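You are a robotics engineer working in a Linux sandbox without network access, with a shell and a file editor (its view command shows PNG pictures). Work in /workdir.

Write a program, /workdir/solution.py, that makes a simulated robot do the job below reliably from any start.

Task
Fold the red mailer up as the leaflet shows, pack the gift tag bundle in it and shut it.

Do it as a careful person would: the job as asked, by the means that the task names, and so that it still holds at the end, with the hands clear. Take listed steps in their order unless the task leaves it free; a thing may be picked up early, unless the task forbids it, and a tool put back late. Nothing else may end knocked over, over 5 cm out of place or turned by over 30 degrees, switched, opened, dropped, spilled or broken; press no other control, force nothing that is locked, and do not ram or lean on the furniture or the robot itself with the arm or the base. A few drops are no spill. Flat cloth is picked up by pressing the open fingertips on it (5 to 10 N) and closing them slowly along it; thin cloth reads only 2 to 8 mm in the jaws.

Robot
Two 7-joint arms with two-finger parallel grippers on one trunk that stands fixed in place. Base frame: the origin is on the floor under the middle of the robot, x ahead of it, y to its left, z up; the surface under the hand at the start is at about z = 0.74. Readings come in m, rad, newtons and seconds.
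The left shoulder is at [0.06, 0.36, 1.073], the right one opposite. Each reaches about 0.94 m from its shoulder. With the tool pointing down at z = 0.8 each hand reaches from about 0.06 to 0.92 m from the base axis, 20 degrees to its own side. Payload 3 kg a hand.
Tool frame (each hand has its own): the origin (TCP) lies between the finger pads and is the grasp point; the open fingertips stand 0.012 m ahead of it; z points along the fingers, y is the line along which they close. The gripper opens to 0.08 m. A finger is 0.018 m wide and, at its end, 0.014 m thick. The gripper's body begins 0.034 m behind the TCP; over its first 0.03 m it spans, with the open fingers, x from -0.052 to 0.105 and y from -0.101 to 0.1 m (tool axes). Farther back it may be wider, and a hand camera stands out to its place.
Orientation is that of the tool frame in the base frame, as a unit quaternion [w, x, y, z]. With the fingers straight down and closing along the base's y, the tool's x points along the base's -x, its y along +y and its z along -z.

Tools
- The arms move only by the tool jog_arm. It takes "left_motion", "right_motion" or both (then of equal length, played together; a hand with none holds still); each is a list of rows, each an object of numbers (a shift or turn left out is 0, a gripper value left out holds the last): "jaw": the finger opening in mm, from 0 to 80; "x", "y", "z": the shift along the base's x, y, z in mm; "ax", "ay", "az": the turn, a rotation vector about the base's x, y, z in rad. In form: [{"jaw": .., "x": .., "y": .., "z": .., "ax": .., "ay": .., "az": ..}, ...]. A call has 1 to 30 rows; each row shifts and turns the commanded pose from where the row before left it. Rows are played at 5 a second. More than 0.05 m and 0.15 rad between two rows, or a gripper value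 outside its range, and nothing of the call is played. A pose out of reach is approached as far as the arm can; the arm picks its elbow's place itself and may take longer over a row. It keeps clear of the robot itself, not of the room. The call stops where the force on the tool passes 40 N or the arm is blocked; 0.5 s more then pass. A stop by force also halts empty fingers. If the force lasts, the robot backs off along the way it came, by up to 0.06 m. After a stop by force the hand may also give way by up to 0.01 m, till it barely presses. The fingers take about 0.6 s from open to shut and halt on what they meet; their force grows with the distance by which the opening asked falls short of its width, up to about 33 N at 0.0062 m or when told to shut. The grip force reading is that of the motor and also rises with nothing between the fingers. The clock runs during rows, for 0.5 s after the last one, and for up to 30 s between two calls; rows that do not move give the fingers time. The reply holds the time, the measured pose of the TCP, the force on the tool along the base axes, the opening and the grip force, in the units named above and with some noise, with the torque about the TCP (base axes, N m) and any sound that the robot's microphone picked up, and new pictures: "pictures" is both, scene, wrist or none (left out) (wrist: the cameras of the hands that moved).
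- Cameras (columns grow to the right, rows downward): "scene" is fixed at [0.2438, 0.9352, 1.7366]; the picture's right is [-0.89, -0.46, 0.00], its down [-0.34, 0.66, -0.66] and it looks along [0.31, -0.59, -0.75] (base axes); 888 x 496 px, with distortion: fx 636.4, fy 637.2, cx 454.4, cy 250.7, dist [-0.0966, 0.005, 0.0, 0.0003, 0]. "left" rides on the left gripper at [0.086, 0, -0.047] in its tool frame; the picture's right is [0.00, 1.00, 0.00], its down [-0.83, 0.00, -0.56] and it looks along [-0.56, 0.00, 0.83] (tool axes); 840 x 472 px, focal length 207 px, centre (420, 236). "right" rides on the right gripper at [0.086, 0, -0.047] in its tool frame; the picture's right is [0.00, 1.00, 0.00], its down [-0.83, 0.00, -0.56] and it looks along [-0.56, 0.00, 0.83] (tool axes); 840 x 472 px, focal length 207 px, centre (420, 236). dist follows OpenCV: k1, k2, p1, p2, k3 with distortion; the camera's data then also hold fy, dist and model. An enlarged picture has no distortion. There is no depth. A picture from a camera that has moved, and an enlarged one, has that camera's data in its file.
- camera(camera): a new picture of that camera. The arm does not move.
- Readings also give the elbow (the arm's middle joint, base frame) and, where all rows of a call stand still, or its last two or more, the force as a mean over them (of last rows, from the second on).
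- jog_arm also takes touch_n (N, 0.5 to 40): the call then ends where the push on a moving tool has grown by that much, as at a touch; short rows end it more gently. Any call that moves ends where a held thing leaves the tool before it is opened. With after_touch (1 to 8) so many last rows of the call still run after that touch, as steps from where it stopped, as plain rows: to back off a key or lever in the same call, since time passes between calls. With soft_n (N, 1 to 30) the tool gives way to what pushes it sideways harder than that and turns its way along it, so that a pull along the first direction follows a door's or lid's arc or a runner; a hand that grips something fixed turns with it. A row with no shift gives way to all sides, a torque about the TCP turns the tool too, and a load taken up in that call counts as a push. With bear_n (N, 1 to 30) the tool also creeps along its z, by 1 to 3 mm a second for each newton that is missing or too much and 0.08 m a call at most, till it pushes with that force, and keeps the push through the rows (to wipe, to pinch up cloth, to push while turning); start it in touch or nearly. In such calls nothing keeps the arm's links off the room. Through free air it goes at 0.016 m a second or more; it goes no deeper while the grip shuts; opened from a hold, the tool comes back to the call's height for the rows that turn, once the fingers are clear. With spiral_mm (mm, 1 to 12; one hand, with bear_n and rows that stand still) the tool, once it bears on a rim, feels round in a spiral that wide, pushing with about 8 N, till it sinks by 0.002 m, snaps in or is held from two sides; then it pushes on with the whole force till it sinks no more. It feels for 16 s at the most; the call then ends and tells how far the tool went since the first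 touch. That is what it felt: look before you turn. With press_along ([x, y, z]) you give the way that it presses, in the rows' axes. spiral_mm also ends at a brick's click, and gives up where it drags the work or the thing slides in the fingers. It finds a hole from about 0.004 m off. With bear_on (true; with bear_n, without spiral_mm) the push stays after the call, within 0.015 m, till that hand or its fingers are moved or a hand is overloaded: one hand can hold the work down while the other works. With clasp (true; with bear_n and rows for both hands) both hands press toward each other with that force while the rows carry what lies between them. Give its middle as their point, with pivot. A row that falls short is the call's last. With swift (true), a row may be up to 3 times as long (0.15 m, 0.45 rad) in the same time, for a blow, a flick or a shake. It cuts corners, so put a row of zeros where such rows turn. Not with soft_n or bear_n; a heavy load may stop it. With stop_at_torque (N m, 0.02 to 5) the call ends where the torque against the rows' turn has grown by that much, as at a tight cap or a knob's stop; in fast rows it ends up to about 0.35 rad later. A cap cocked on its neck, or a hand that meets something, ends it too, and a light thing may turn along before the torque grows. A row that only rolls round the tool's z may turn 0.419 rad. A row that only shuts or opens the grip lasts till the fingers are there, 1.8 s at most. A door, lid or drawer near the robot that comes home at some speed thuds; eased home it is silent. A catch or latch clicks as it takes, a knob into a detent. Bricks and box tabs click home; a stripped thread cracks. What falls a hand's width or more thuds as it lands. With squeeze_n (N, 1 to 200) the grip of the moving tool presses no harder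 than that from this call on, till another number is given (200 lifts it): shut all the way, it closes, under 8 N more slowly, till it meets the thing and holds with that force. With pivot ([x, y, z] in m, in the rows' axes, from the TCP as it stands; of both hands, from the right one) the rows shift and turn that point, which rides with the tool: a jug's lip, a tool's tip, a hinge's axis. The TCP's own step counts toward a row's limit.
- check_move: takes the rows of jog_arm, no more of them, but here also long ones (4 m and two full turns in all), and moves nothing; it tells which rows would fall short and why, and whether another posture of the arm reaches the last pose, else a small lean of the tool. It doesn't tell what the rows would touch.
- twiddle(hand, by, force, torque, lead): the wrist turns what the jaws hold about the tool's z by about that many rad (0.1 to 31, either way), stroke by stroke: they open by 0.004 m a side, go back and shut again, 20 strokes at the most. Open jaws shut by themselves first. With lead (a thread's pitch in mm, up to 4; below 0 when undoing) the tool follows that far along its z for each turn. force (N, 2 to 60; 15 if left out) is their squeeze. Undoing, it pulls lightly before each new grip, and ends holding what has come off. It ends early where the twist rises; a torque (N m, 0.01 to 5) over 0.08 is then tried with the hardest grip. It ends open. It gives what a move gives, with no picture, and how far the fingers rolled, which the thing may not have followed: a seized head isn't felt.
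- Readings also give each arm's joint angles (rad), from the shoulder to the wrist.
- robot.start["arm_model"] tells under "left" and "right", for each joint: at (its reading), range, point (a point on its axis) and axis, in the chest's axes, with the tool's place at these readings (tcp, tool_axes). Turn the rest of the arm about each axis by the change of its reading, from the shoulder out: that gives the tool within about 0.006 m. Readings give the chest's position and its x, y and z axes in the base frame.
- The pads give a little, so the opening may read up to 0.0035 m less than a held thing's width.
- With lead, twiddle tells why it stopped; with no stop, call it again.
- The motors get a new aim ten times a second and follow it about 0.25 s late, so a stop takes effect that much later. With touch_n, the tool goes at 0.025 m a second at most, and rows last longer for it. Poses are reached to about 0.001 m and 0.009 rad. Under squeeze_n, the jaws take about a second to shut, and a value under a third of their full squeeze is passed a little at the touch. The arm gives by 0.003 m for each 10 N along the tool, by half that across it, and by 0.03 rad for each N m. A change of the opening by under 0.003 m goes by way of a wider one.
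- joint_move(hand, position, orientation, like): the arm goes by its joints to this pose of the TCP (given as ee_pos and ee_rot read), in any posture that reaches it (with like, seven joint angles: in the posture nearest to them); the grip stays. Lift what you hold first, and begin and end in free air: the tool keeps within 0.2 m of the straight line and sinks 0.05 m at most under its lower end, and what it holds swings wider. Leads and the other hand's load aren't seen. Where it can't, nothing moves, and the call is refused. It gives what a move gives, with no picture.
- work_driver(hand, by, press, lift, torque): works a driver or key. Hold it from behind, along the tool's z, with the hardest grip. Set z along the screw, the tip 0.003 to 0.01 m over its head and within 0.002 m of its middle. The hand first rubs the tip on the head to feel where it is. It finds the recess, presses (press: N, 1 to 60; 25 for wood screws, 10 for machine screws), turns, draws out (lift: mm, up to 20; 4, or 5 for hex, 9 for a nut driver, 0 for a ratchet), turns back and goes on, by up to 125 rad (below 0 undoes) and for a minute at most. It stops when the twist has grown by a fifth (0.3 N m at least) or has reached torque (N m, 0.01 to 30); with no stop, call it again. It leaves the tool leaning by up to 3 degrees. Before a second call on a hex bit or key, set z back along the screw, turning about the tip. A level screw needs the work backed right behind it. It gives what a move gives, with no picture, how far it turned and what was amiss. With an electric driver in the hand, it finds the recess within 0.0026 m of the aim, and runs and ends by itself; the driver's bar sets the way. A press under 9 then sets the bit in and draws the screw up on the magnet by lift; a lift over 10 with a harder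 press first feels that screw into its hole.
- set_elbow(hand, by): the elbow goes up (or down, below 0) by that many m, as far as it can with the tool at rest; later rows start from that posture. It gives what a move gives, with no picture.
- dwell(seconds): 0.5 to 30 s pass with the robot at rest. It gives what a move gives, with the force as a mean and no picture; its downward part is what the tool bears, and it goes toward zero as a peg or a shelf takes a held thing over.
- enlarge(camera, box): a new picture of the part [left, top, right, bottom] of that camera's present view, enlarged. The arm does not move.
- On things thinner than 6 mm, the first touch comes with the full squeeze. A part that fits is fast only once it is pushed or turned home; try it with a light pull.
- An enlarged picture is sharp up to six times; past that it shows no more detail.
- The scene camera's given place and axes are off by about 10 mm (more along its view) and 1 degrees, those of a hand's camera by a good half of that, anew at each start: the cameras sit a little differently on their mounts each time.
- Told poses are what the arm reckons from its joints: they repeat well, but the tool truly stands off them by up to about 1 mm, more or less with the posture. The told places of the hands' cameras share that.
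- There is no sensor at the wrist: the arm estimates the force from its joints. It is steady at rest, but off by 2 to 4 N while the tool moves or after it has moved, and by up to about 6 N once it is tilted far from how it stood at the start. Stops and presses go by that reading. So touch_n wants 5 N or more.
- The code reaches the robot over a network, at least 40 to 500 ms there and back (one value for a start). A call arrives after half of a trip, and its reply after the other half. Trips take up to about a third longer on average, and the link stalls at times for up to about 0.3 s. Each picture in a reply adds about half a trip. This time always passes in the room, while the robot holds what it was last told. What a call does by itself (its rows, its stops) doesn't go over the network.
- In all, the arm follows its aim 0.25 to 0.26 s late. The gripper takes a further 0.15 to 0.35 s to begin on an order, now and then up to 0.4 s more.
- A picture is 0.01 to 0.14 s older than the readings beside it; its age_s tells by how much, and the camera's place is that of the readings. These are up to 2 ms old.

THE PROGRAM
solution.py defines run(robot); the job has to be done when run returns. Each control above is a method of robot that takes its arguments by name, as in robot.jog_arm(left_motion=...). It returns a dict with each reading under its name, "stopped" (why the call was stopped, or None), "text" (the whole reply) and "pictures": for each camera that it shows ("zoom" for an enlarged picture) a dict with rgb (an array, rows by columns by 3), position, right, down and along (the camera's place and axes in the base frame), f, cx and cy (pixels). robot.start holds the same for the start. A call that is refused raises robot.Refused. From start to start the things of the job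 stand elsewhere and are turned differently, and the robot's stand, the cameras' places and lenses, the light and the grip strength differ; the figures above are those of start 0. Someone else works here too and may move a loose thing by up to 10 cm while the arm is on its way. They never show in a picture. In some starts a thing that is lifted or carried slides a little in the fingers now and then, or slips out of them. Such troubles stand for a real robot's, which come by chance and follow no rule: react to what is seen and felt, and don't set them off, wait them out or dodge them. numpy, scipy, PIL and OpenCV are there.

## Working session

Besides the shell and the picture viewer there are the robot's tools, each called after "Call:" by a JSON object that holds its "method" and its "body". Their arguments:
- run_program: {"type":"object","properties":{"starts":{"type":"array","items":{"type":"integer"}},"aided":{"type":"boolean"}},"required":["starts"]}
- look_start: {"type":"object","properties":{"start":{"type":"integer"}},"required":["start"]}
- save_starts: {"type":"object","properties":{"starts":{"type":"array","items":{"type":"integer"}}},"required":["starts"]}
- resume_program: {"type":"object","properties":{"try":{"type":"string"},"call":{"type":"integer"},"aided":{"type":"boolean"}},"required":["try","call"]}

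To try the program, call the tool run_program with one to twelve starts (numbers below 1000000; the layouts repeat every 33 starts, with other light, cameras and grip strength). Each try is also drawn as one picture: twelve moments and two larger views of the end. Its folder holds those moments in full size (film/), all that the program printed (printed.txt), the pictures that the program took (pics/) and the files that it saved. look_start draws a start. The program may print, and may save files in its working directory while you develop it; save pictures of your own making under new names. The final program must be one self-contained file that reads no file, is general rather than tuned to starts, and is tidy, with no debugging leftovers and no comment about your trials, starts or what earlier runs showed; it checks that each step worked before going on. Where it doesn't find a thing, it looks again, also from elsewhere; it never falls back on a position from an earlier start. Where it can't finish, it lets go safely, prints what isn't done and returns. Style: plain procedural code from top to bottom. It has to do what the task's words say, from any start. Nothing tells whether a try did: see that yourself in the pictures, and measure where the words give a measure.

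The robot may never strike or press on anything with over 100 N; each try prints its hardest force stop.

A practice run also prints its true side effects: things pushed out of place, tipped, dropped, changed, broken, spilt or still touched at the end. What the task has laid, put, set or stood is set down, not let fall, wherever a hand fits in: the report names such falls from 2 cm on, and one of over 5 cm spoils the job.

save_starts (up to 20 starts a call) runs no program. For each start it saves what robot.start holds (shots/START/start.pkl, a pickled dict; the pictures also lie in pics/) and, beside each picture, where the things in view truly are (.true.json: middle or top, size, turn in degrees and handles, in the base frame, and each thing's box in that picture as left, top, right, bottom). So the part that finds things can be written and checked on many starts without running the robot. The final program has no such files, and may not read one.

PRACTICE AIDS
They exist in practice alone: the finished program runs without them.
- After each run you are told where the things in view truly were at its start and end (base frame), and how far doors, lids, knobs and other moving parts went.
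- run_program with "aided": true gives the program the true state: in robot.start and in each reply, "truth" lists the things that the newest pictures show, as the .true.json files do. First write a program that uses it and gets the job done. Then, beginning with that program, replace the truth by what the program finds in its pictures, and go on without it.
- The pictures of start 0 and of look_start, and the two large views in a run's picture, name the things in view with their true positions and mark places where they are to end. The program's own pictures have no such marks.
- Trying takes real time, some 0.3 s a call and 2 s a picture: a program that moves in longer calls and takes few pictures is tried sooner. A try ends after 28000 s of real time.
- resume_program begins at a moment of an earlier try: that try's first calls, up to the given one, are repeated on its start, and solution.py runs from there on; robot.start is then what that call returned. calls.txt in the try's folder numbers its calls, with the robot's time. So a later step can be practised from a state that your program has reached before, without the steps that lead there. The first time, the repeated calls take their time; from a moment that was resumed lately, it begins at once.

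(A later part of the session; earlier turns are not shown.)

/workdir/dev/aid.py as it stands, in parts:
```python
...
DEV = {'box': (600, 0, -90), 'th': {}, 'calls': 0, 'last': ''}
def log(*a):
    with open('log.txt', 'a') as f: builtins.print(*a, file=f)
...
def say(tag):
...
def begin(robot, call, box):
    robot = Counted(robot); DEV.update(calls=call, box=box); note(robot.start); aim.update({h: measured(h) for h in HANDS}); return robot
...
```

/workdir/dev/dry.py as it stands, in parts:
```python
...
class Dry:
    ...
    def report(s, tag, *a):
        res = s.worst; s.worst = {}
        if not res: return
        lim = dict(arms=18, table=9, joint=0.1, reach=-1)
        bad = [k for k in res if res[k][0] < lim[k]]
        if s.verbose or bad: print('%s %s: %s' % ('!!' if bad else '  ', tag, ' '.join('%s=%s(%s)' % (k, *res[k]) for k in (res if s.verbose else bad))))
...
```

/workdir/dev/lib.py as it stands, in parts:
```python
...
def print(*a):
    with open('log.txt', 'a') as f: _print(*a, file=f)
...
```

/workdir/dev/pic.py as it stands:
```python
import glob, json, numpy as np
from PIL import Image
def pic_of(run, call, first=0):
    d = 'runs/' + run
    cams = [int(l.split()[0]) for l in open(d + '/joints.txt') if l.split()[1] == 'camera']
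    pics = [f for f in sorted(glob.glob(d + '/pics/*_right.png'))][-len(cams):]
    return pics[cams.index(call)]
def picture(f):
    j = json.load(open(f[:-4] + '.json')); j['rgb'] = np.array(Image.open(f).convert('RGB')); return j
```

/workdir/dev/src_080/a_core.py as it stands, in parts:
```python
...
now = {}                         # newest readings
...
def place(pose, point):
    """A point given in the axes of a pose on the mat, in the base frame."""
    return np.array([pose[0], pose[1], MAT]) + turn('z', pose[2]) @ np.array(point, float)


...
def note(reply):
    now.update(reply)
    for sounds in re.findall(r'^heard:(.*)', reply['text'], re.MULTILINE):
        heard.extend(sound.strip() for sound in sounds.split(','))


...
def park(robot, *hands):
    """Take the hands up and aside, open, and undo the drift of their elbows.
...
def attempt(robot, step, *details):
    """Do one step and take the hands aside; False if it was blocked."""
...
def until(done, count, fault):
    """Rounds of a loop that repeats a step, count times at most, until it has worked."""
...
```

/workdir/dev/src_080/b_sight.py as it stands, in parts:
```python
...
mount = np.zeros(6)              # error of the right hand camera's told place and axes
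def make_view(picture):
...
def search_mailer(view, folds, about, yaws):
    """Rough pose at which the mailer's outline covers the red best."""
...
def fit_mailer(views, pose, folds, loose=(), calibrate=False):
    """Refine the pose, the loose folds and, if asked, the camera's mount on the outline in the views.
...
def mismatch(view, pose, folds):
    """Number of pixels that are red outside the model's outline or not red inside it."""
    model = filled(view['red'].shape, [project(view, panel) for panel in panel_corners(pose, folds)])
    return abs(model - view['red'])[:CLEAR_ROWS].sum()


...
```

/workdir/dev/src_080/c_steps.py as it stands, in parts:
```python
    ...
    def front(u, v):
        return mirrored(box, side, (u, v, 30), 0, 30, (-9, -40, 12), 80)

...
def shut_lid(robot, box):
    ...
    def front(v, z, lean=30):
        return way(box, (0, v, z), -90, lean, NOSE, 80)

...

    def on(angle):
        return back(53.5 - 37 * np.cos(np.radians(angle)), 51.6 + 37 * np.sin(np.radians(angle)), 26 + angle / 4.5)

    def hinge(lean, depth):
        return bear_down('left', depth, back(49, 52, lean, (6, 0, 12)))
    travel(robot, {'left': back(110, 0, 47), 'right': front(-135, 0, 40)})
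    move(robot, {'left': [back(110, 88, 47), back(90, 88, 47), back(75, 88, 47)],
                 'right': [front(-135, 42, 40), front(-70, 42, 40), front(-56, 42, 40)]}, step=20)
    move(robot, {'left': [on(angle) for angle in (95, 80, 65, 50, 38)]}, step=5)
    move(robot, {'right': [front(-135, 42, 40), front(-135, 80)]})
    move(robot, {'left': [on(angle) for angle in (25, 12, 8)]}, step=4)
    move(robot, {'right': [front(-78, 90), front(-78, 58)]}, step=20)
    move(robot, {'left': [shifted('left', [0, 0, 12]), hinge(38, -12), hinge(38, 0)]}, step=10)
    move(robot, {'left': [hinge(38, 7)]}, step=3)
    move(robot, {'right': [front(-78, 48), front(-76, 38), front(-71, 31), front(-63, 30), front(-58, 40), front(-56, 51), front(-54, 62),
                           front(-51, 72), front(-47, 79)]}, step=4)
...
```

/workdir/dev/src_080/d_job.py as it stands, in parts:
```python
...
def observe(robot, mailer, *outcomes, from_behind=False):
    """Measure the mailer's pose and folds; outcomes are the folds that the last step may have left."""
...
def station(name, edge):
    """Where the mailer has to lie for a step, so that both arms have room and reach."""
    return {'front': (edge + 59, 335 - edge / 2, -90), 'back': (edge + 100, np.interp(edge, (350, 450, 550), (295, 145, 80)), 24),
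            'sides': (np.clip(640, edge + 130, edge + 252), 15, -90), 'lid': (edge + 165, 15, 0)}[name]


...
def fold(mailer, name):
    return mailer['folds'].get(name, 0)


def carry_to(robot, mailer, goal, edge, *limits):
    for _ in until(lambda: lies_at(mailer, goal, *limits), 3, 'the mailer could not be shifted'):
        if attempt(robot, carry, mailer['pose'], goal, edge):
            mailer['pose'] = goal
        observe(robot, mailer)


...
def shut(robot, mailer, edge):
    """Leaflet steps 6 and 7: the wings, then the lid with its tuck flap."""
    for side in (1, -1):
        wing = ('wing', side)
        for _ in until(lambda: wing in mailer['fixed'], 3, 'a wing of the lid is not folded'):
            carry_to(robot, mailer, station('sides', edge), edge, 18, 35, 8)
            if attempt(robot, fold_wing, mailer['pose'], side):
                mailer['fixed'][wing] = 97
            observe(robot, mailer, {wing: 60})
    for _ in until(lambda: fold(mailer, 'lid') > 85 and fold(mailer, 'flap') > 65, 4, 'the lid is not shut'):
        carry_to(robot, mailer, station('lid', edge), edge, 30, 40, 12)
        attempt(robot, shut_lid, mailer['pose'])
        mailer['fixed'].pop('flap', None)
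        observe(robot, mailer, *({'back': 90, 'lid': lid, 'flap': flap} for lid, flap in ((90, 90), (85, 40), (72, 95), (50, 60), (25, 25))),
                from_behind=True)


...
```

View /tmp/m.png

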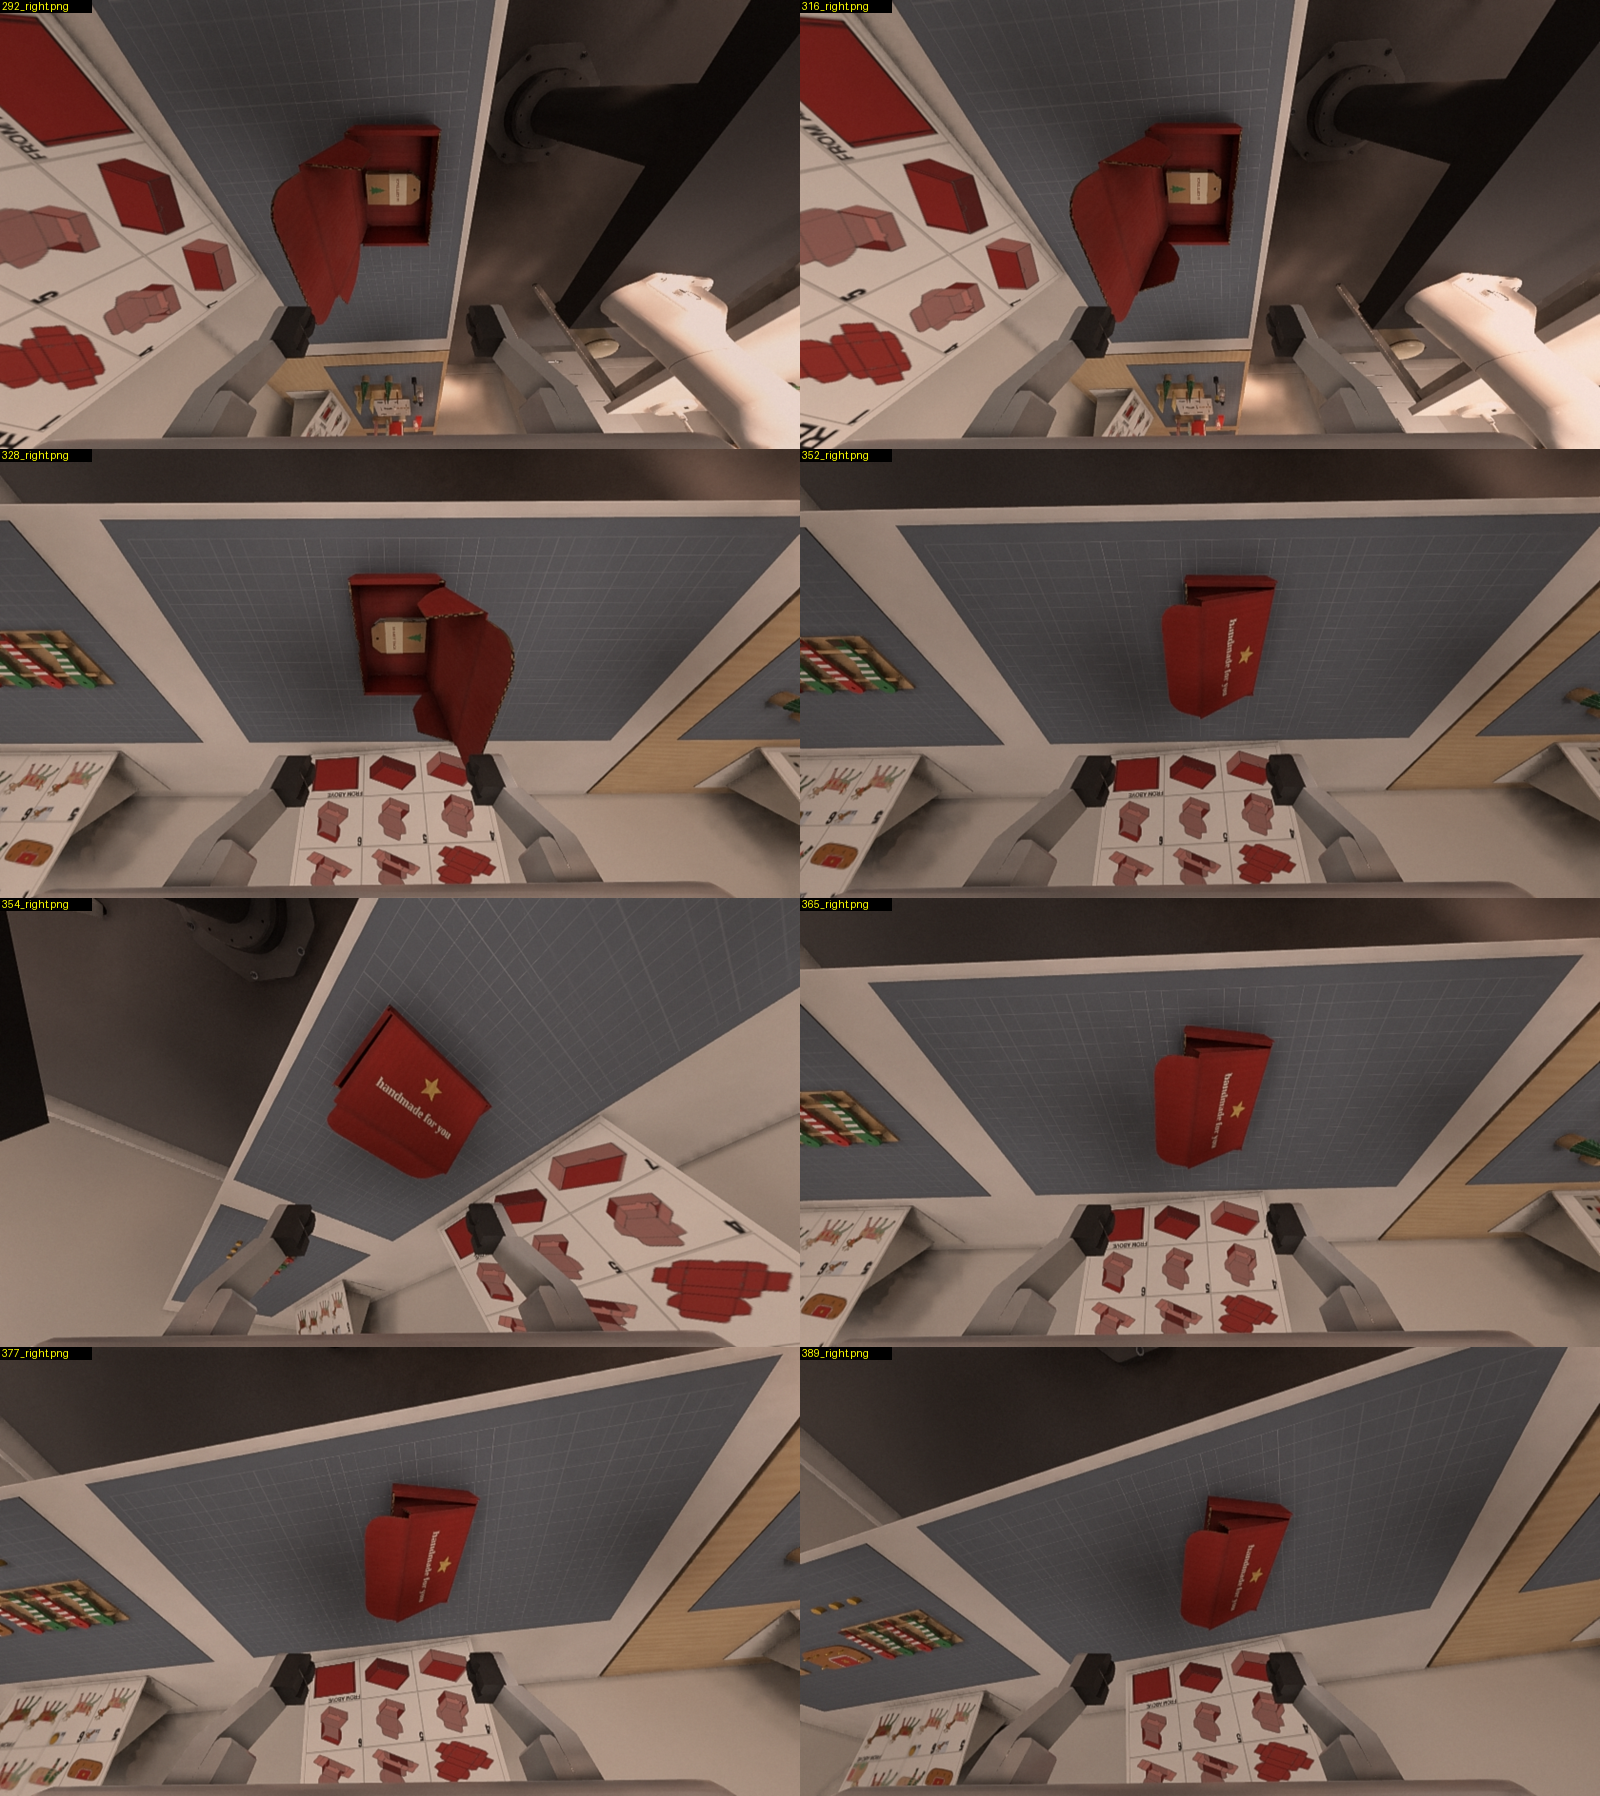

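```bash
cd /workdir && cat dev/build.py; cat dev/x12.py; cat dev/rbw.sh; ls dev; cat dev/mount_of.py
```

```text
"""build.py [final] [from=RUN:CALL] [stop=step] [block=1] [x=file]"""
import sys, glob, runpy, os
os.chdir('/workdir'); a = dict(x.split('=') if '=' in x else (x, 1) for x in sys.argv[1:])
s = ''.join(open(f).read() for f in sorted(glob.glob('src/*.py')))
if 'final' not in a:
    st, call = None, 0
    if 'from' in a:
        r, call = a['from'].split(':'); st = open('runs/%s/state_%s.pkl' % (r, call), 'rb').read()
    s += open('dev/aid.py').read() + 'STATE = %r\nFROM = %s\nSTOP_AFTER = %r\nSTOP_ON_BLOCK = %r\n' % (st, call, a.get('stop'), 'block' in a)
    if 'x' in a: s += open('dev/' + a['x']).read()
open('solution.py', 'w').write(s); assert runpy.run_path('solution.py')['run']
CASES = {127: ((448.8, 295, 24), 348.8, [-1.083, 2.82, 8.582, 0.331, 0.357, -0.408]), 121: ((497.7, 223, 24), 397.7, [-1.779, 1.744, -1.364, 0.413, 0.357, 0.085])}
def setup(robot):
    call = 127 if robot.start['pictures']['right']['position'][1] > 0.2 else 121
    pose, edge, mount[:] = CASES[call]; robot = begin(robot, call, pose); DEV['edge'] = edge
    view = make_view(now['pictures']['right']); folds = {'front': 88}
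    rough = search_mailer(view, folds, np.array(pose[:2]), pose[2] + np.arange(-120, 121, 6))
    pose, folds, share = fit_mailer([view], rough, folds, ['front']); mailer = dict(pose=pose, folds=folds, fixed={}); report(mailer, 'first')
    park(robot, 'right')
    return robot, mailer, edge

def run(robot):
    robot, mailer, edge = setup(robot); off = OFF
    for _ in until(lambda: fold(mailer, 'back') > 76, 3, 'the back wall is not up'):
        carry_to(robot, mailer, station('back', edge), edge)
        p = mailer['pose']; attempt(robot, raise_back_wall, (*place(p, (0, off, 0))[:2], p[2])); off = 0
        observe(robot, mailer, *({'back': back, 'lid': lid, 'flap': 0} for back, lid in ((85, -15), (63, -12), (40, 0))))
OFF = 14
d=$(ls -d /workdir/runs/*_start* | tail -1); echo $d; grep -v "press:\|:1[567] #" $d/log.txt | tail -n +2 | sed 's/ [lr][fb]e=-\?[0-9]*//g; s/raise_back_wall/rbw/; s/ t=[0-9]*//; s/ w0.0//' | cut -c1-170
aid.py
bt.py
build.py
build.sh
bundle_eval.py
c_steps_047.py
dry.py
dry2.py
durs.py
e1.py
e10.py
e11.py
e2.py
e3.py
e4.py
e5.py
e6.py
e7.py
e8.py
e9.py
edges.py
geom_fit.py
kin.py
layouts.pkl
lg.sh
lib.py
mk.sh
mont.py
mount_of.py
obs_eval.py
obs_set.pkl
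obs_set.py
off.py
old
p1.py
pic.py
picat.py
plan_all.py
poses.pkl
rbw.sh
solution_061.py
solution_074.py
solution_080.py
src_059
src_061
src_074
src_080
sum.sh
truth.pkl
vis.py
vt1.py
x1.py
x10.py
x11.py
x12.py
x2.py
x3.py
x4.py
x5.py
x6.py
x7.py
x8.py
x9.py
import sys, glob, runpy; sys.path.insert(0, '/workdir/dev')
from pic import picture
import numpy as np
S = {}; exec(''.join(open(f).read() for f in sorted(glob.glob('/workdir/src/*.py'))), S)
d = '/workdir/runs/' + sys.argv[1]
pics = [f for f in sorted(glob.glob(d + '/pics/*_right.png')) if not f.endswith('000_right.png')][:4]
views = [S['make_view'](picture(f)) for f in pics]
pose = S['search_mailer'](views[0], {}, np.array((660, 0)), range(-180, 180, 6))
pose, _, share = S['fit_mailer'](views, pose, {}, calibrate=True)
print(pose, share, S['find_table_edge'](views[2]), np.round(S['mount'], 3).tolist())
```

```bash
cd /workdir && cat dev/aid.py; python dev/mount_of.py 080_start148; cat dev/x9.py | head -40; cat dev/lg.sh
```

```text
# ---------------------------------------------------------------- development aids
import builtins, sys, pickle, traceback
np.set_printoptions(precision=1, suppress=True, linewidth=200)
DEV = {'box': (600, 0, -90), 'th': {}, 'calls': 0, 'last': ''}
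def log(*a):
    with open('log.txt', 'a') as f: builtins.print(*a, file=f)
def f1(v): return '[' + ' '.join('%.1f' % x for x in v) + ']'
def f0(v): return '[' + ' '.join('%.0f' % x for x in v) + ']'
def short(n): return ''.join(w[0] if w not in ('wing', 'wall') else w[:2] for w in n.split()[2:])
def truth(): return now.get('truth') or []
def angles(): return ' '.join(sorted('%s=%.0f' % (short(t['name']), t['now']) for t in truth() if 'now' in t and 'mailer' in t['name'] and abs(t['now']) > 0.9))
def say(tag):
    box = DEV['box']; B = turn('z', box[2]); c = place(box, (0, 0, 0))
    m = [t for t in truth() if t['name'] == 'red mailer']
    mm = (f0(B.T @ (np.array(m[0]['centre']) * 1000 - c)) + ' y%.0f t%.0f' % (wrap(m[0]['yaw'] - box[2]), m[0]['tilt'])) if m else ''
    hs = ''
    for h in HANDS:
        p, R = measured(h); q = B.T @ (p + R @ np.array(TIP, float) - c)
        if q[2] < 200: hs += ' %s%s f%s' % (h[0].upper(), f1(q), f0(B.T @ np.array(now[h + '_wrist_force']))) + (' w%.1f' % (1000 * now[h + '_width']) if now[h + '_grip_force'] > 4 else '')
    log('%s #%d t=%.0f%s | %s %s' % (tag, DEV['calls'], now['t'], hs, angles(), mm))
class Counted:
    def __init__(s, robot): s._r = robot
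    def __getattr__(s, n):
        f = getattr(s._r, n)
        if n not in ('jog_arm', 'camera', 'enlarge', 'dwell', 'check_move', 'joint_move', 'set_elbow'): return f
        def g(**k):
            DEV['calls'] += 1; r = f(**k); now.update(r)
            fr = sys._getframe(1)
            while fr.f_code.co_name in ('move', 'photograph', 'go'): fr = fr.f_back
            name = fr.f_code.co_name
            if n == 'jog_arm' and (r['stopped'] or name not in ('travel', 'let_go')): say('  %s:%d' % (name, fr.f_lineno - fr.f_code.co_firstlineno))
            with open('joints.txt', 'a') as fj: builtins.print(DEV['calls'], n, name, *(np.round(now[h + '_joint angles'], 2).tolist() for h in HANDS), file=fj)
            if r['stopped']: log('* STOPPED', r['stopped'][:90], *('[' + ' '.join('%.2f' % x for x in now[h + '_joint angles']) + ']' for h in HANDS))
            for l in sorted(set(r['text'].split('\n'))):
                if l.startswith('heard') or 'short' in l: log('*  >', l[:200])
            return r
        return g
_observe, _attempt, _survey, _find, _fit, _run = observe, attempt, survey, find_bundle, fit_mailer, run
def fit_mailer(views, *a, **k):
    r = _fit(views, *a, **k); DEV['share'][r[0]] = r[2]; DEV['seen'] = truth(); return r
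DEV['share'] = {}
def report(mailer, tag):
    DEV['box'] = p = mailer['pose']; m = [t for t in DEV['seen'] if t['name'] == 'red mailer']
    err = f1([*(turn('z', p[2]).T @ (np.array(m[0]['centre']) * 1000 - place(p, (0, 0, 0))))[:2], wrap(m[0]['yaw'] - p[2])]) if m else ''
    fo = ' '.join('%s=%.0f' % (n if isinstance(n, str) else ''.join(w[0] for w in n[0].split()) + '+-'[n[1] < 0], a) for n, a in mailer['folds'].items() if n not in mailer['fixed'])
    log('* %s #%d t=%.0f %s sh%.2f err%s %s | %s' % (tag, DEV['calls'], now['t'], f1(p), DEV['share'].get(p, 0), err, fo, angles()))
    DEV['mailer'] = mailer
    pickle.dump(dict(mailer=mailer, edge=DEV.get('edge'), mount=mount.copy(), bundle=DEV.get('bundle')), open('state_%d.pkl' % DEV['calls'], 'wb'))
def observe(robot, mailer, *o, **k):
    _observe(robot, mailer, *o, **k); report(mailer, 'seen')
def survey(robot):
    mailer, DEV['edge'] = _survey(robot); report(mailer, 'survey edge %.1f mount %s' % (DEV['edge'], f1(mount))); return mailer, DEV['edge']
def find_bundle(*a):
    b = _find(*a); t = [t for t in truth() if t['name'] == 'gift tag bundle']
    if b is not None: DEV['bundle'] = b
    log('* bundle #%d' % DEV['calls'], None if b is None else f1(b), ('true ' + f0([*np.array(t[0]['centre']) * 1000, wrap(2 * t[0]['yaw']) / 2])) if t else ''); return b
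def attempt(robot, step, *d):
    ok = _attempt(robot, step, *d)
    if not ok: log('* BLOCKED', step.__name__)
    if step.__name__ == STOP_AFTER or (not ok and STOP_ON_BLOCK): DEV['halt'] = True
    return ok
_until = until
def until(*a):
    for _ in _until(*a):
        if DEV.get('halt'): raise Unfinished('dev halt')
        yield
def run(robot):
    robot = Counted(robot)
    if not STATE: return _run(robot)
    DEV['calls'] = FROM; note(robot.start); aim.update({h: measured(h) for h in HANDS})
    st = pickle.loads(STATE); mount[:] = st['mount']; mailer, edge = st['mailer'], st['edge']; DEV.update(box=mailer['pose'], edge=edge, bundle=st['bundle'])
    try:
        if ('outer', 1) not in mailer['fixed']: fold_up(robot, mailer, edge)
        if ('wing', 1) not in mailer['fixed']: pack(robot, mailer, edge, st['bundle'])
        shut(robot, mailer, edge); print('done')
    except (Unfinished, Blocked) as e: print('not done', e)
def begin(robot, call, box):
    robot = Counted(robot); DEV.update(calls=call, box=box); note(robot.start); aim.update({h: measured(h) for h in HANDS}); return robot
def true_box():
    m = [t for t in truth() if t['name'] == 'red mailer'][0]; return (m['centre'][0] * 1000, m['centre'][1] * 1000, m['yaw'])
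(np.float64(596.3575666697), np.float64(52.81178374239965), np.float64(-79.68094504844245)) 0.9788293897882939 492.8085571873323 [6.442, -8.081, -5.03, 0.219, -0.091, 0.73]
def tb(tag=''):
    t = [t for t in truth() if t['name'] == 'gift tag bundle']; m = [t for t in truth() if t['name'] == 'red mailer']
    if not t: return log('* truth missing', len(t), len(m))
    b = DEV['box']; p, R = measured('right')
    log('*', tag, 'TRUE bundle uvz', f1(turn('z', b[2]).T @ (np.array(t[0]['centre']) * 1000 - place(b, (0, 0, 0)))), 'yaw %.0f tilt %.0f' % (wrap(2 * (t[0]['yaw'] - b[2] - 90)) / 2, t[0].get('tilt', -1)), 'in tool', f1(R.T @ (np.array(t[0]['centre']) * 1000 - p)), 'w %.1f' % (1000 * now['right_width']), 'box', f1(true_box()) if m else None)
def run(robot):
    robot = begin(robot, 272, (640, 15, -90)); log(now['text'])
    note(robot.camera(camera='scene')); box = DEV['box'] = true_box(); photograph(robot); tb('start')
    middle = (*place(box, (0, 3, 0))[:2], box[2] + 90)
    try:
        travel(robot, {'right': over_bundle(middle, 0)}, 90); log(now['text']); photograph(robot); tb('over')
        move(robot, {'right': [over_bundle(middle, 21.6)]}, step=20)
    except Blocked:
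        log('blocked')
    log(now['text']); photograph(robot); tb('down'); note(robot.camera(camera='scene'))
#!/bin/bash
d=$(ls -d /workdir/runs/*|tail -1); cat $d/log.txt|sed -E 's/ [lr](be|fe|iwa|owa|wat)=(8[789]|9[0123])//g'|cut -c1-${1:-200}; tail -3 $d/printed.txt | grep -v "^$" | cut -c1-200
```

```bash
cd /workdir && cat > dev/x13.py <<'E'
CASES = {280: (492.8, [6.442, -8.081, -5.03, 0.219, -0.091, 0.73])}
def setup(robot):
    call = 280
    edge, mount[:] = CASES[call]; pose = station('lid', edge); robot = begin(robot, call, pose); DEV['edge'] = edge
    fixed = {'flap': 3, 'front': 90, ('wing', 1): 97, ('wing', -1): 97}
    for side in (1, -1): fixed.update(dict.fromkeys([(n, side) for n in ('outer', 'ridge', 'inner', 'front ear', 'back ear')], 90))
    view = make_view(now['pictures']['right']); fits = []
    for lid in (-17, -7, 3):
        folds = {'back': 86, 'lid': lid, **fixed}
        rough = search_mailer(view, folds, np.array(pose[:2]), pose[2] + np.arange(-120, 121, 6))
        fit = fit_mailer([view], rough, folds, ['back', 'lid']); fits.append((mismatch(view, *fit[:2]), *fit))
    _, pose, folds, share = min(fits, key=lambda f: f[0])
    mailer = dict(pose=pose, folds=folds, fixed=fixed); report(mailer, 'first')
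    park(robot, 'right')
    return robot, mailer, edge

def run(robot):
    robot, mailer, edge = setup(robot)
    note(robot.camera(camera='scene'))
    attempt(robot, shut_lid, mailer['pose'])
    mailer['fixed'].pop('flap', None)
    observe(robot, mailer, *({'back': 90, 'lid': lid, 'flap': flap} for lid, flap in ((90, 90), (85, 40), (72, 95), (50, 60), (25, 25))), from_behind=True)
E
python dev/build.py x=x13.py
```

```text
(no output)
```

Call:
{"method": "resume_program", "body": {"try": "080_start148", "call": 280, "aided": true}}

```text
start 148: the program ran to its end; ended at 704 s after 26 calls; force stops 0; side effects: none; picture: runs/081_start148/film.png
truly, at the start (base frame, m): red mailer middle [0.598, 0.052, 0.741], turned -79.0 degrees; gift tag bundle middle [0.737, -0.147, 0.751], turned 112.0 degrees; red mailer inside top [0.602, 0.052, 0.742], turned -79.0 degrees; red mailer left front ear middle [0.502, 0.142, 0.741], turned to -0.0 degrees (shut 90.0, open 0.0); red mailer left inner wall middle [0.567, 0.214, 0.741], turned to 0.0 degrees (shut 90.0, open 0.0); red mailer left wall top middle [0.572, 0.187, 0.741], turned to 0.0 degrees (shut 90.0, open 0.0); red mailer left outer wall middle [0.577, 0.161, 0.741], turned to -0.0 degrees (shut 90.0, open 0.0); red mailer front wall middle [0.521, 0.037, 0.741], turned to -0.0 degrees (shut 90.0, open 0.0); red mailer left back ear middle [0.653, 0.171, 0.741], turned to 0.0 degrees (shut 90.0, open 0.0); red mailer right inner wall middle [0.63, -0.11, 0.741], turned to 0.0 degrees (shut 90.0, open 0.0); red mailer right wall top middle [0.624, -0.084, 0.741], turned to 0.0 degrees (shut 90.0, open 0.0); red mailer right front ear middle [0.543, -0.068, 0.741], turned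 to -0.0 degrees (shut 90.0, open 0.0); red mailer right outer wall middle [0.619, -0.057, 0.741], turned to -0.0 degrees (shut 90.0, open 0.0); red mailer back wall middle [0.675, 0.067, 0.741], turned to -0.0 degrees (shut 90.0, open 0.0); red mailer left lid wing middle [0.735, 0.176, 0.741], turned to 0.0 degrees (shut 90.0, open 0.0); red mailer right back ear middle [0.694, -0.038, 0.741], turned to 0.0 degrees (shut 90.0, open 0.0)
truly, at the end (base frame, m): red mailer middle [0.659, 0.011, 0.741], turned -1.0 degrees; gift tag bundle middle [0.658, 0.015, 0.753], turned -91.0 degrees; red mailer inside top [0.659, 0.015, 0.742], turned -1.0 degrees; reindeer hind leg middle [0.702, -0.54, 0.754], turned -90.0 degrees; lamp post middle [0.617, 0.805, 0.778], turned -90.0 degrees; brush tree middle [0.712, 0.785, 0.78], turned -90.0 degrees; reindeer foreleg middle [0.702, -0.597, 0.754], turned -90.0 degrees; red mailer front wall middle [0.658, -0.043, 0.766], turned to 89.4 degrees (shut 90.0, open 0.0); red mailer tuck flap middle [0.658, -0.041, 0.765], turned to 88.3 degrees (shut 90.0, open 0.0); brush tree middle [0.797, 0.775, 0.78], turned -90.0 degrees; red mailer left front ear middle [0.575, -0.018, 0.765], turned to 89.5 degrees (shut 90.0, open 0.0); ribbed rest middle [0.702, -0.625, 0.746], turned 0.0 degrees; red mailer lid middle [0.659, 0.011, 0.789], turned to 91.2 degrees (shut 90.0, open 0.0); red mailer right front ear middle [0.742, -0.021, 0.765], turned to 89.5 degrees (shut 90.0, open 0.0); red mailer left wall top middle [0.575, 0.012, 0.791], turned to 87.8 degrees (shut 90.0, open 0.0); reindeer hind leg middle [0.702, -0.654, 0.754], turned -90.0 degrees
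truly, parts that move: red mailer left front ear turns from 90 (shut) to 0 (open) degrees: -0 at the start, -54.5 to 158.7 on the way, 89.5 at the end; red mailer left inner wall turns from 90 (shut) to 0 (open) degrees: 0 at the start, 0 to 114.2 on the way, 91.4 at the end; red mailer left wall top turns from 90 (shut) to 0 (open) degrees: 0 at the start, 0 to 89.5 on the way, 87.8 at the end; red mailer left outer wall turns from 90 (shut) to 0 (open) degrees: -0 at the start, -0 to 90.5 on the way, 89.5 at the end; red mailer front wall turns from 90 (shut) to 0 (open) degrees: -0 at the start, -0.9 to 156.3 on the way, 89.4 at the end; red mailer left back ear turns from 90 (shut) to 0 (open) degrees: 0 at the start, -21.2 to 149.2 on the way, 89.5 at the end; red mailer right inner wall turns from 90 (shut) to 0 (open) degrees: 0 at the start, 0 to 108.5 on the way, 89.9 at the end; red mailer right wall top turns from 90 (shut) to 0 (open) degrees: 0 at the start, 0 to 96.2 on the way, 89.3 at the end
```

```bash
cd /workdir; bash dev/lg.sh 220
```

```text
* first #280 t=644 [655.1 16.8 -0.5] sh0.94 err[2.9 -2.8 0.5] back=84 lid=-0 | bwa=84 fwa=90 llwi=100 rlwi=100
  shut_lid:14 #284 t=654 L[0.8 80.9 81.7] f[0 -1 -2] R[-0.6 -63.7 35.5] f[1 -2 -0] | bwa=84 fwa=90 llwi=100 rlwi=100 [3 -3 1] y0 t0
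  shut_lid:16 #285 t=657 L[1.3 31.9 70.8] f[2 0 2] R[-0.6 -64.1 35.6] f[0 -3 0] | bwa=92 fwa=90 l=44 llwi=100 rlwi=100 [3 -4 1] y0 t0
  shut_lid:17 #286 t=658 L[0.8 31.6 70.0] f[1 -0 2] R[-0.6 -143.2 75.1] f[2 -1 1] | bwa=92 fwa=90 l=44 llwi=100 rlwi=100 [3 -5 1] y0 t0
  shut_lid:18 #287 t=660 L[1.6 24.2 56.5] f[0 0 8] R[-0.5 -143.4 75.2] f[2 -1 1] | bwa=92 fwa=90 l=88 llwi=100 rlwi=100 [3 -5 1] y0 t0
  shut_lid:19 #288 t=662 L[1.7 24.1 56.5] f[-2 0 10] R[-0.8 -86.2 53.6] f[0 -1 3] | bwa=92 fwa=90 l=88 llwi=100 rlwi=100 tf=7 [3 -5 1] y0 t0
  shut_lid:20 #289 t=664 L[1.1 43.6 56.2] f[0 -1 -1] R[-0.8 -86.7 53.1] f[0 -1 2] | bwa=92 fwa=90 l=88 llwi=100 rlwi=100 tf=8 [3 -5 1] y0 t0
  shut_lid:21 #290 t=665 L[0.3 44.8 53.0] f[0 -1 6] R[-0.9 -86.5 53.3] f[1 -0 2] | bwa=92 fwa=90 l=88 llwi=100 rlwi=100 tf=8 [3 -5 1] y0 t0
  shut_lid:22 #291 t=671 L[1.0 46.9 53.2] f[-0 3 6] R[-0.3 -57.4 74.1] f[2 -5 1] | bwa=92 fwa=92 l=60 llwi=100 rlwi=100 tf=103 [4 -4 1] y0 t0
  shut_lid:24 #292 t=674 L[1.0 46.9 53.1] f[-1 3 7] R[-0.8 -54.5 60.8] f[1 -2 3] | bwa=92 fwa=92 l=58 llwi=100 rlwi=100 tf=113 [4 -4 1] y0 t0
  shut_lid:25 #293 t=675 L[1.1 46.9 53.0] f[2 5 15] R[-0.7 -55.1 60.7] f[1 -4 1] | bwa=92 fwa=92 l=67 llwi=100 rlwi=100 tf=115 [4 -4 1] y0 t0
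  shut_lid:26 #294 t=678 L[1.1 46.7 52.8] f[2 5 15] R[-0.5 -74.4 58.9] f[1 0 0] | bwa=92 fwa=92 l=69 llwi=100 rlwi=100 tf=104 [4 -4 1] y0 t0
  shut_lid:27 #295 t=680 L[1.3 97.6 106.1] f[-0 -2 -0] R[-0.6 -73.9 100.1] f[1 -2 -1] | bwa=92 fwa=92 l=69 llwi=100 rlwi=100 tf=104 [3 -6 1] y-1 t0
  press_lid:4 #297 t=683 L[1.6 97.4 105.7] f[0 -2 0] R[0.2 -34.0 58.4] f[0 -2 3] | bwa=91 fwa=90 l=87 llwi=100 rlwi=100 tf=92 [4 -6 1] y-1 t0
  press_lid:5 #298 t=687 L[1.5 97.4 105.7] f[0 -1 -0] R[-0.1 -34.1 62.2] f[0 -2 -2] | bwa=91 fwa=89 l=91 llwi=100 rlwi=100 tf=88 [4 -6 1] y-1 t0
* seen #306 t=704 [655.3 12.6 -1.5] sh0.99 err[3.7 -1.5 0.5] back=90 lid=89 flap=90 | fwa=89 l=91 tf=88
```

```bash
cd /workdir && cat > /tmp/o1.py <<'E'
import sys, glob; sys.path.insert(0, '/workdir/dev')
from pic import picture
import numpy as np
S = {}; exec(''.join(open(f).read() for f in sorted(glob.glob('/workdir/src/*.py'))), S); globals().update(S)
mount[:] = [6.442, -8.081, -5.03, 0.219, -0.091, 0.73]
pose = station('lid', 492.8)
fixed = {'flap': 3, 'front': 90, ('wing', 1): 97, ('wing', -1): 97}
for side in (1, -1): fixed.update(dict.fromkeys([(n, side) for n in ('outer', 'ridge', 'inner', 'front ear', 'back ear')], 90))
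view = make_view(picture('runs/080_start148/pics/328_right.png'))
for lid in (-17, -7, 3):
    folds = {'back': 86, 'lid': lid, **fixed}
    rough = search_mailer(view, folds, np.array(pose[:2]), pose[2] + np.arange(-120, 121, 6))
    fit = fit_mailer([view], rough, folds, ['back', 'lid']); print(mismatch(view, *fit[:2]), np.round(fit[0], 1), round(fit[1]['back']), round(fit[1]['lid']), fit[2])
fixed.pop('flap')
views = [make_view(picture('runs/080_start148/pics/%d_right.png' % n)) for n in (352, 354)]
for lid, flap in ((90, 90), (85, 40), (72, 95), (50, 60), (25, 25)):
    folds = {'back': 90, 'lid': lid, 'flap': flap, **fixed}
    rough = search_mailer(views[0], folds, np.array(pose[:2]), pose[2] + np.arange(-120, 121, 6))
    fit = fit_mailer(views, rough, folds, ['back', 'lid', 'flap']); print(sum(mismatch(v, *fit[:2]) for v in views), np.round(fit[0], 1), [round(fit[1][k]) for k in ('back', 'lid', 'flap')], fit[2])
E
python /tmp/o1.py
cat > dev/x14.py <<'E'
def run(robot):
    robot = begin(robot, CALL, (655.1, 16.8, -0.5)); log(now['text'])
    note(robot.camera(camera='scene')); say('scene')
    note(robot.camera(camera='right')); say('right')
    note(robot.camera(camera='left')); say('left')
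    note(robot.enlarge(camera='scene', box=[400, 180, 640, 320]))
CALL = 289
E
python dev/build.py x=x14.py
```

```text
7314.0 [649.2   2.6  13.8] 95 -23 0.26744186046511625
3636.0 [ 6.55e+02  1.65e+01 -6.00e-01] 84 0 0.9371428571428572
3636.0 [ 6.55e+02  1.65e+01 -6.00e-01] 84 0 0.9431818181818182
18375.0 [699.   19.3  -7. ] [104, 61, -76] 0.19382022471910113
3051.0 [655.9  58.8  -2. ] [92, 53, 54] 0.9528795811518325
7357.0 [655.8  58.8  -2.1] [92, 52, 91] 0.8044554455445545
3136.0 [655.9  58.8  -2. ] [92, 53, 54] 0.928388746803069
4969.0 [655.8  58.8  -2. ] [92, 52, -1] 0.9126984126984127
```

Call:
{"method": "resume_program", "body": {"try": "080_start148", "call": 289, "aided": true}}

```text
start 148: the program ran to its end; ended at 667 s after 4 calls; force stops 0; side effects: tag mailer back is still touched; tag mailer lid is still touched; tag mailer flap is still touched; picture: runs/082_start148/film.png
truly, at the start (base frame, m): red mailer middle [0.598, 0.052, 0.741], turned -79.0 degrees; gift tag bundle middle [0.737, -0.147, 0.751], turned 112.0 degrees; red mailer inside top [0.602, 0.052, 0.742], turned -79.0 degrees; red mailer left front ear middle [0.502, 0.142, 0.741], turned to -0.0 degrees (shut 90.0, open 0.0); red mailer left inner wall middle [0.567, 0.214, 0.741], turned to 0.0 degrees (shut 90.0, open 0.0); red mailer left wall top middle [0.572, 0.187, 0.741], turned to 0.0 degrees (shut 90.0, open 0.0); red mailer left outer wall middle [0.577, 0.161, 0.741], turned to -0.0 degrees (shut 90.0, open 0.0); red mailer front wall middle [0.521, 0.037, 0.741], turned to -0.0 degrees (shut 90.0, open 0.0); red mailer left back ear middle [0.653, 0.171, 0.741], turned to 0.0 degrees (shut 90.0, open 0.0); red mailer right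 inner wall middle [0.63, -0.11, 0.741], turned to 0.0 degrees (shut 90.0, open 0.0); red mailer right wall top middle [0.624, -0.084, 0.741], turned to 0.0 degrees (shut 90.0, open 0.0); red mailer right front ear middle [0.543, -0.068, 0.741], turned to -0.0 degrees (shut 90.0, open 0.0); red mailer right outer wall middle [0.619, -0.057, 0.741], turned to -0.0 degrees (shut 90.0, open 0.0); red mailer back wall middle [0.675, 0.067, 0.741], turned to -0.0 degrees (shut 90.0, open 0.0); red mailer left lid wing middle [0.735, 0.176, 0.741], turned to 0.0 degrees (shut 90.0, open 0.0); red mailer right back ear middle [0.694, -0.038, 0.741], turned to 0.0 degrees (shut 90.0, open 0.0)
truly, at the end (base frame, m): red mailer middle [0.658, 0.01, 0.741], turned -1.0 degrees; red mailer tuck flap middle [0.657, -0.064, 0.789], turned to 8.3 degrees (shut 90.0, open 0.0); red mailer back wall middle [0.659, 0.063, 0.766], turned to 91.5 degrees (shut 90.0, open 0.0); red mailer front wall middle [0.657, -0.043, 0.766], turned to 90.2 degrees (shut 90.0, open 0.0); red mailer lid middle [0.658, 0.01, 0.792], turned to 87.8 degrees (shut 90.0, open 0.0); red mailer left back ear middle [0.575, 0.042, 0.764], turned to 89.5 degrees (shut 90.0, open 0.0); red mailer left lid wing middle [0.584, 0.009, 0.773], turned to 100.2 degrees (shut 90.0, open 0.0); red mailer left wall top middle [0.574, 0.012, 0.791], turned to 87.8 degrees (shut 90.0, open 0.0); red mailer right back ear middle [0.742, 0.039, 0.764], turned to 89.5 degrees (shut 90.0, open 0.0); red mailer left inner wall middle [0.577, 0.012, 0.767], turned to 91.3 degrees (shut 90.0, open 0.0); red mailer right lid wing middle [0.732, 0.007, 0.773], turned to 99.8 degrees (shut 90.0, open 0.0); red mailer left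 outer wall middle [0.572, 0.012, 0.766], turned to 89.5 degrees (shut 90.0, open 0.0); red mailer right wall top middle [0.742, 0.009, 0.791], turned to 89.4 degrees (shut 90.0, open 0.0); red mailer right inner wall middle [0.739, 0.009, 0.767], turned to 90.0 degrees (shut 90.0, open 0.0); red mailer right front ear middle [0.741, -0.021, 0.764], turned to 89.5 degrees (shut 90.0, open 0.0); red mailer right outer wall middle [0.744, 0.009, 0.766], turned to 89.5 degrees (shut 90.0, open 0.0)
truly, parts that move: red mailer left front ear turns from 90 (shut) to 0 (open) degrees: -0 at the start, -0 to -0 on the way, -0 at the end; red mailer left inner wall turns from 90 (shut) to 0 (open) degrees: 0 at the start, 0 to 91.3 on the way, 91.3 at the end; red mailer left wall top turns from 90 (shut) to 0 (open) degrees: 0 at the start, 0 to 87.9 on the way, 87.8 at the end; red mailer left outer wall turns from 90 (shut) to 0 (open) degrees: -0 at the start, -0 to 89.5 on the way, 89.5 at the end; red mailer front wall turns from 90 (shut) to 0 (open) degrees: -0 at the start, -0 to 90.3 on the way, 90.2 at the end; red mailer left back ear turns from 90 (shut) to 0 (open) degrees: 0 at the start, 0 to 89.5 on the way, 89.5 at the end; red mailer right inner wall turns from 90 (shut) to 0 (open) degrees: 0 at the start, 0 to 90.1 on the way, 90 at the end; red mailer right wall top turns from 90 (shut) to 0 (open) degrees: 0 at the start, 0 to 89.5 on the way, 89.4 at the end
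```

```bash
cd /workdir; bash dev/lg.sh 220; ls runs/082*/pics
```

```text
t: 666.2
left_ee_pos: [0.6547, 0.0685, 0.8025]
left_ee_rot: [0.23, 0.672, 0.664, -0.233]
left_wrist_force: [1.5, -0.9, 4.5]
left_wrist_torque: [-0.03, 0.55, -0.09]
left_width: 0.08
left_grip_force: 0.0
left_joint angles: [-0.028, 0.763, 0.442, 1.852, 0.749, 0.513, -1.958]
left_elbow: [0.3329, 0.3319, 1.2499]
right_ee_pos: [0.6538, -0.0751, 0.8034]
right_ee_rot: [0.185, -0.678, 0.689, 0.179]
right_wrist_force: [0.9, -0.8, 2.4]
right_wrist_torque: [-0.17, 0.12, 0.22]
right_width: 0.0794
right_grip_force: 0.0
right_joint angles: [0.136, 0.703, 0.281, 1.871, 0.684, 0.494, -1.815]
right_elbow: [0.319, -0.301, 1.2632]
left joints allow a turn about the tool's z of: [2.793, -4.189]
chest position: [-0.0001, 0.0001, 1.073]
chest axes: [[1.0, 0.0, 0.0001], [0.0, 1.0, 0.0], [-0.0001, 0.0, 1.0]]
scene #290 t=666 L[-0.9 44.3 53.1] f[2 -1 4] R[-0.4 -85.9 53.0] f[1 -1 2] | bwa=92 fwa=90 l=88 llwi=100 rlwi=100 tf=8 [3 -7 1] y-0 t0
right #291 t=666 L[-0.9 44.3 53.1] f[2 -1 4] R[-0.4 -85.9 53.0] f[1 -1 2] | bwa=92 fwa=90 l=88 tf=8 [3 -7 1] y-0 t0
left #292 t=666 L[-0.9 44.3 53.1] f[2 -1 4] R[-0.4 -85.9 53.0] f[1 -1 2] | bwa=92 fwa=90 l=88 tf=8 [3 -7 1] y-0 t0
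341_scene.json
341_scene.png
342_right.json
342_right.png
343_left.json
343_left.png
344_zoom.json
344_zoom.png
```

```bash
cd /workdir && python - <<'E'
import re
p='src/c_steps.py'; s=open(p).read()
assert "front(-70, 42, 40), front(-56, 42, 40)]" in s
s=s.replace("front(-70, 42, 40), front(-56, 42, 40)]","front(-66, 42, 40), front(-52, 42, 40)]")
open(p,'w').write(s)
p='src/d_job.py'; s=open(p).read()
old="""    for _ in until(lambda: fold(mailer, 'lid') > 85 and fold(mailer, 'flap') > 65, 4, 'the lid is not shut'):
        carry_to(robot, mailer, station('lid', edge), edge, 30, 40, 12)
"""
new="""    carry_to(robot, mailer, station('lid', edge), edge, 30, 40, 12)
    for _ in until(lambda: fold(mailer, 'lid') > 85 and fold(mailer, 'flap') > 65, 4, 'the lid is not shut'):
"""
assert old in s
open(p,'w').write(s.replace(old,new))
p='dev/x13.py'; s=open(p).read()
s=s[:s.index('def run(robot):')]+'''def run(robot):
    robot, mailer, edge = setup(robot); off = OFF
    note(robot.camera(camera='scene'))
    for _ in until(lambda: fold(mailer, 'lid') > 85 and fold(mailer, 'flap') > 65, 3, 'the lid is not shut'):
        p = mailer['pose']; attempt(robot, shut_lid, (*place(p, (off[0], off[1], 0))[:2], p[2] + off[2])); off = (0, 0, 0)
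        mailer['fixed'].pop('flap', None)
        observe(robot, mailer, *({'back': 90, 'lid': lid, 'flap': flap} for lid, flap in ((90, 90), (85, 40), (72, 95), (50, 60), (25, 25))), from_behind=True)
OFF = (0, 3, 0)
'''
open(p,'w').write(s)
E
cat > dev/lid.sh <<'E'
d=$(ls -d /workdir/runs/*_start* | tail -1); echo $d; grep -v "shut_lid:\(17\|19\|20\|24\|26\) \|press_lid:4" $d/log.txt | sed 's/ [lr]lwi=\(9[6-9]\|10[0-3]\)//g; s/shut_lid/sl/; s/ t=[0-9]*//' | cut -c1-170
E
python dev/build.py x=x13.py
```

```text
(no output)
```

Call:
{"method": "resume_program", "body": {"try": "080_start148", "call": 280, "aided": true}}

```text
start 148: the program ran to its end; ended at 703 s after 26 calls; force stops 0; side effects: none; picture: runs/083_start148/film.png
truly, at the start (base frame, m): red mailer middle [0.598, 0.052, 0.741], turned -79.0 degrees; gift tag bundle middle [0.737, -0.147, 0.751], turned 112.0 degrees; red mailer inside top [0.602, 0.052, 0.742], turned -79.0 degrees; red mailer left front ear middle [0.502, 0.142, 0.741], turned to -0.0 degrees (shut 90.0, open 0.0); red mailer left inner wall middle [0.567, 0.214, 0.741], turned to 0.0 degrees (shut 90.0, open 0.0); red mailer left wall top middle [0.572, 0.187, 0.741], turned to 0.0 degrees (shut 90.0, open 0.0); red mailer left outer wall middle [0.577, 0.161, 0.741], turned to -0.0 degrees (shut 90.0, open 0.0); red mailer front wall middle [0.521, 0.037, 0.741], turned to -0.0 degrees (shut 90.0, open 0.0); red mailer left back ear middle [0.653, 0.171, 0.741], turned to 0.0 degrees (shut 90.0, open 0.0); red mailer right inner wall middle [0.63, -0.11, 0.741], turned to 0.0 degrees (shut 90.0, open 0.0); red mailer right wall top middle [0.624, -0.084, 0.741], turned to 0.0 degrees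 (shut 90.0, open 0.0); red mailer right front ear middle [0.543, -0.068, 0.741], turned to -0.0 degrees (shut 90.0, open 0.0); red mailer right outer wall middle [0.619, -0.057, 0.741], turned to -0.0 degrees (shut 90.0, open 0.0); red mailer back wall middle [0.675, 0.067, 0.741], turned to -0.0 degrees (shut 90.0, open 0.0); red mailer left lid wing middle [0.735, 0.176, 0.741], turned to 0.0 degrees (shut 90.0, open 0.0); red mailer right back ear middle [0.694, -0.038, 0.741], turned to 0.0 degrees (shut 90.0, open 0.0)
truly, at the end (base frame, m): red mailer middle [0.658, 0.019, 0.741], turned -1.0 degrees; red mailer inside top [0.658, 0.023, 0.742], turned -1.0 degrees; reindeer hind leg middle [0.702, -0.54, 0.754], turned -90.0 degrees; lamp post middle [0.617, 0.805, 0.778], turned -90.0 degrees; reindeer foreleg middle [0.702, -0.597, 0.754], turned -90.0 degrees; brush tree middle [0.712, 0.785, 0.78], turned -90.0 degrees; red mailer front wall middle [0.657, -0.035, 0.766], turned to 89.2 degrees (shut 90.0, open 0.0); red mailer tuck flap middle [0.658, -0.033, 0.765], turned to 88.5 degrees (shut 90.0, open 0.0); brush tree middle [0.797, 0.775, 0.78], turned -90.0 degrees; ribbed rest middle [0.702, -0.625, 0.746], turned 0.0 degrees; reindeer hind leg middle [0.702, -0.654, 0.754], turned -90.0 degrees; red mailer lid middle [0.658, 0.019, 0.789], turned to 91.0 degrees (shut 90.0, open 0.0); red mailer left wall top middle [0.574, 0.02, 0.791], turned to 87.8 degrees (shut 90.0, open 0.0); red mailer right wall top middle [0.742, 0.018, 0.791], turned to 89.3 degrees (shut 90.0, open 0.0); red mailer left inner wall middle [0.577, 0.02, 0.767], turned to 91.4 degrees (shut 90.0, open 0.0); red mailer left outer wall middle [0.572, 0.02, 0.766],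 turned to 89.5 degrees (shut 90.0, open 0.0)
truly, parts that move: red mailer left front ear turns from 90 (shut) to 0 (open) degrees: -0 at the start, -0 to -0 on the way, -0 at the end; red mailer left inner wall turns from 90 (shut) to 0 (open) degrees: 0 at the start, 0 to 91.4 on the way, 91.4 at the end; red mailer left wall top turns from 90 (shut) to 0 (open) degrees: 0 at the start, 0 to 87.9 on the way, 87.8 at the end; red mailer left outer wall turns from 90 (shut) to 0 (open) degrees: -0 at the start, -0 to 89.5 on the way, 89.5 at the end; red mailer front wall turns from 90 (shut) to 0 (open) degrees: -0 at the start, -0 to 91.5 on the way, 89.2 at the end; red mailer left back ear turns from 90 (shut) to 0 (open) degrees: 0 at the start, 0 to 0 on the way, 0 at the end; red mailer right inner wall turns from 90 (shut) to 0 (open) degrees: 0 at the start, 0 to 90.1 on the way, 89.9 at the end; red mailer right wall top turns from 90 (shut) to 0 (open) degrees: 0 at the start, 0 to 89.5 on the way, 89.3 at the end
```

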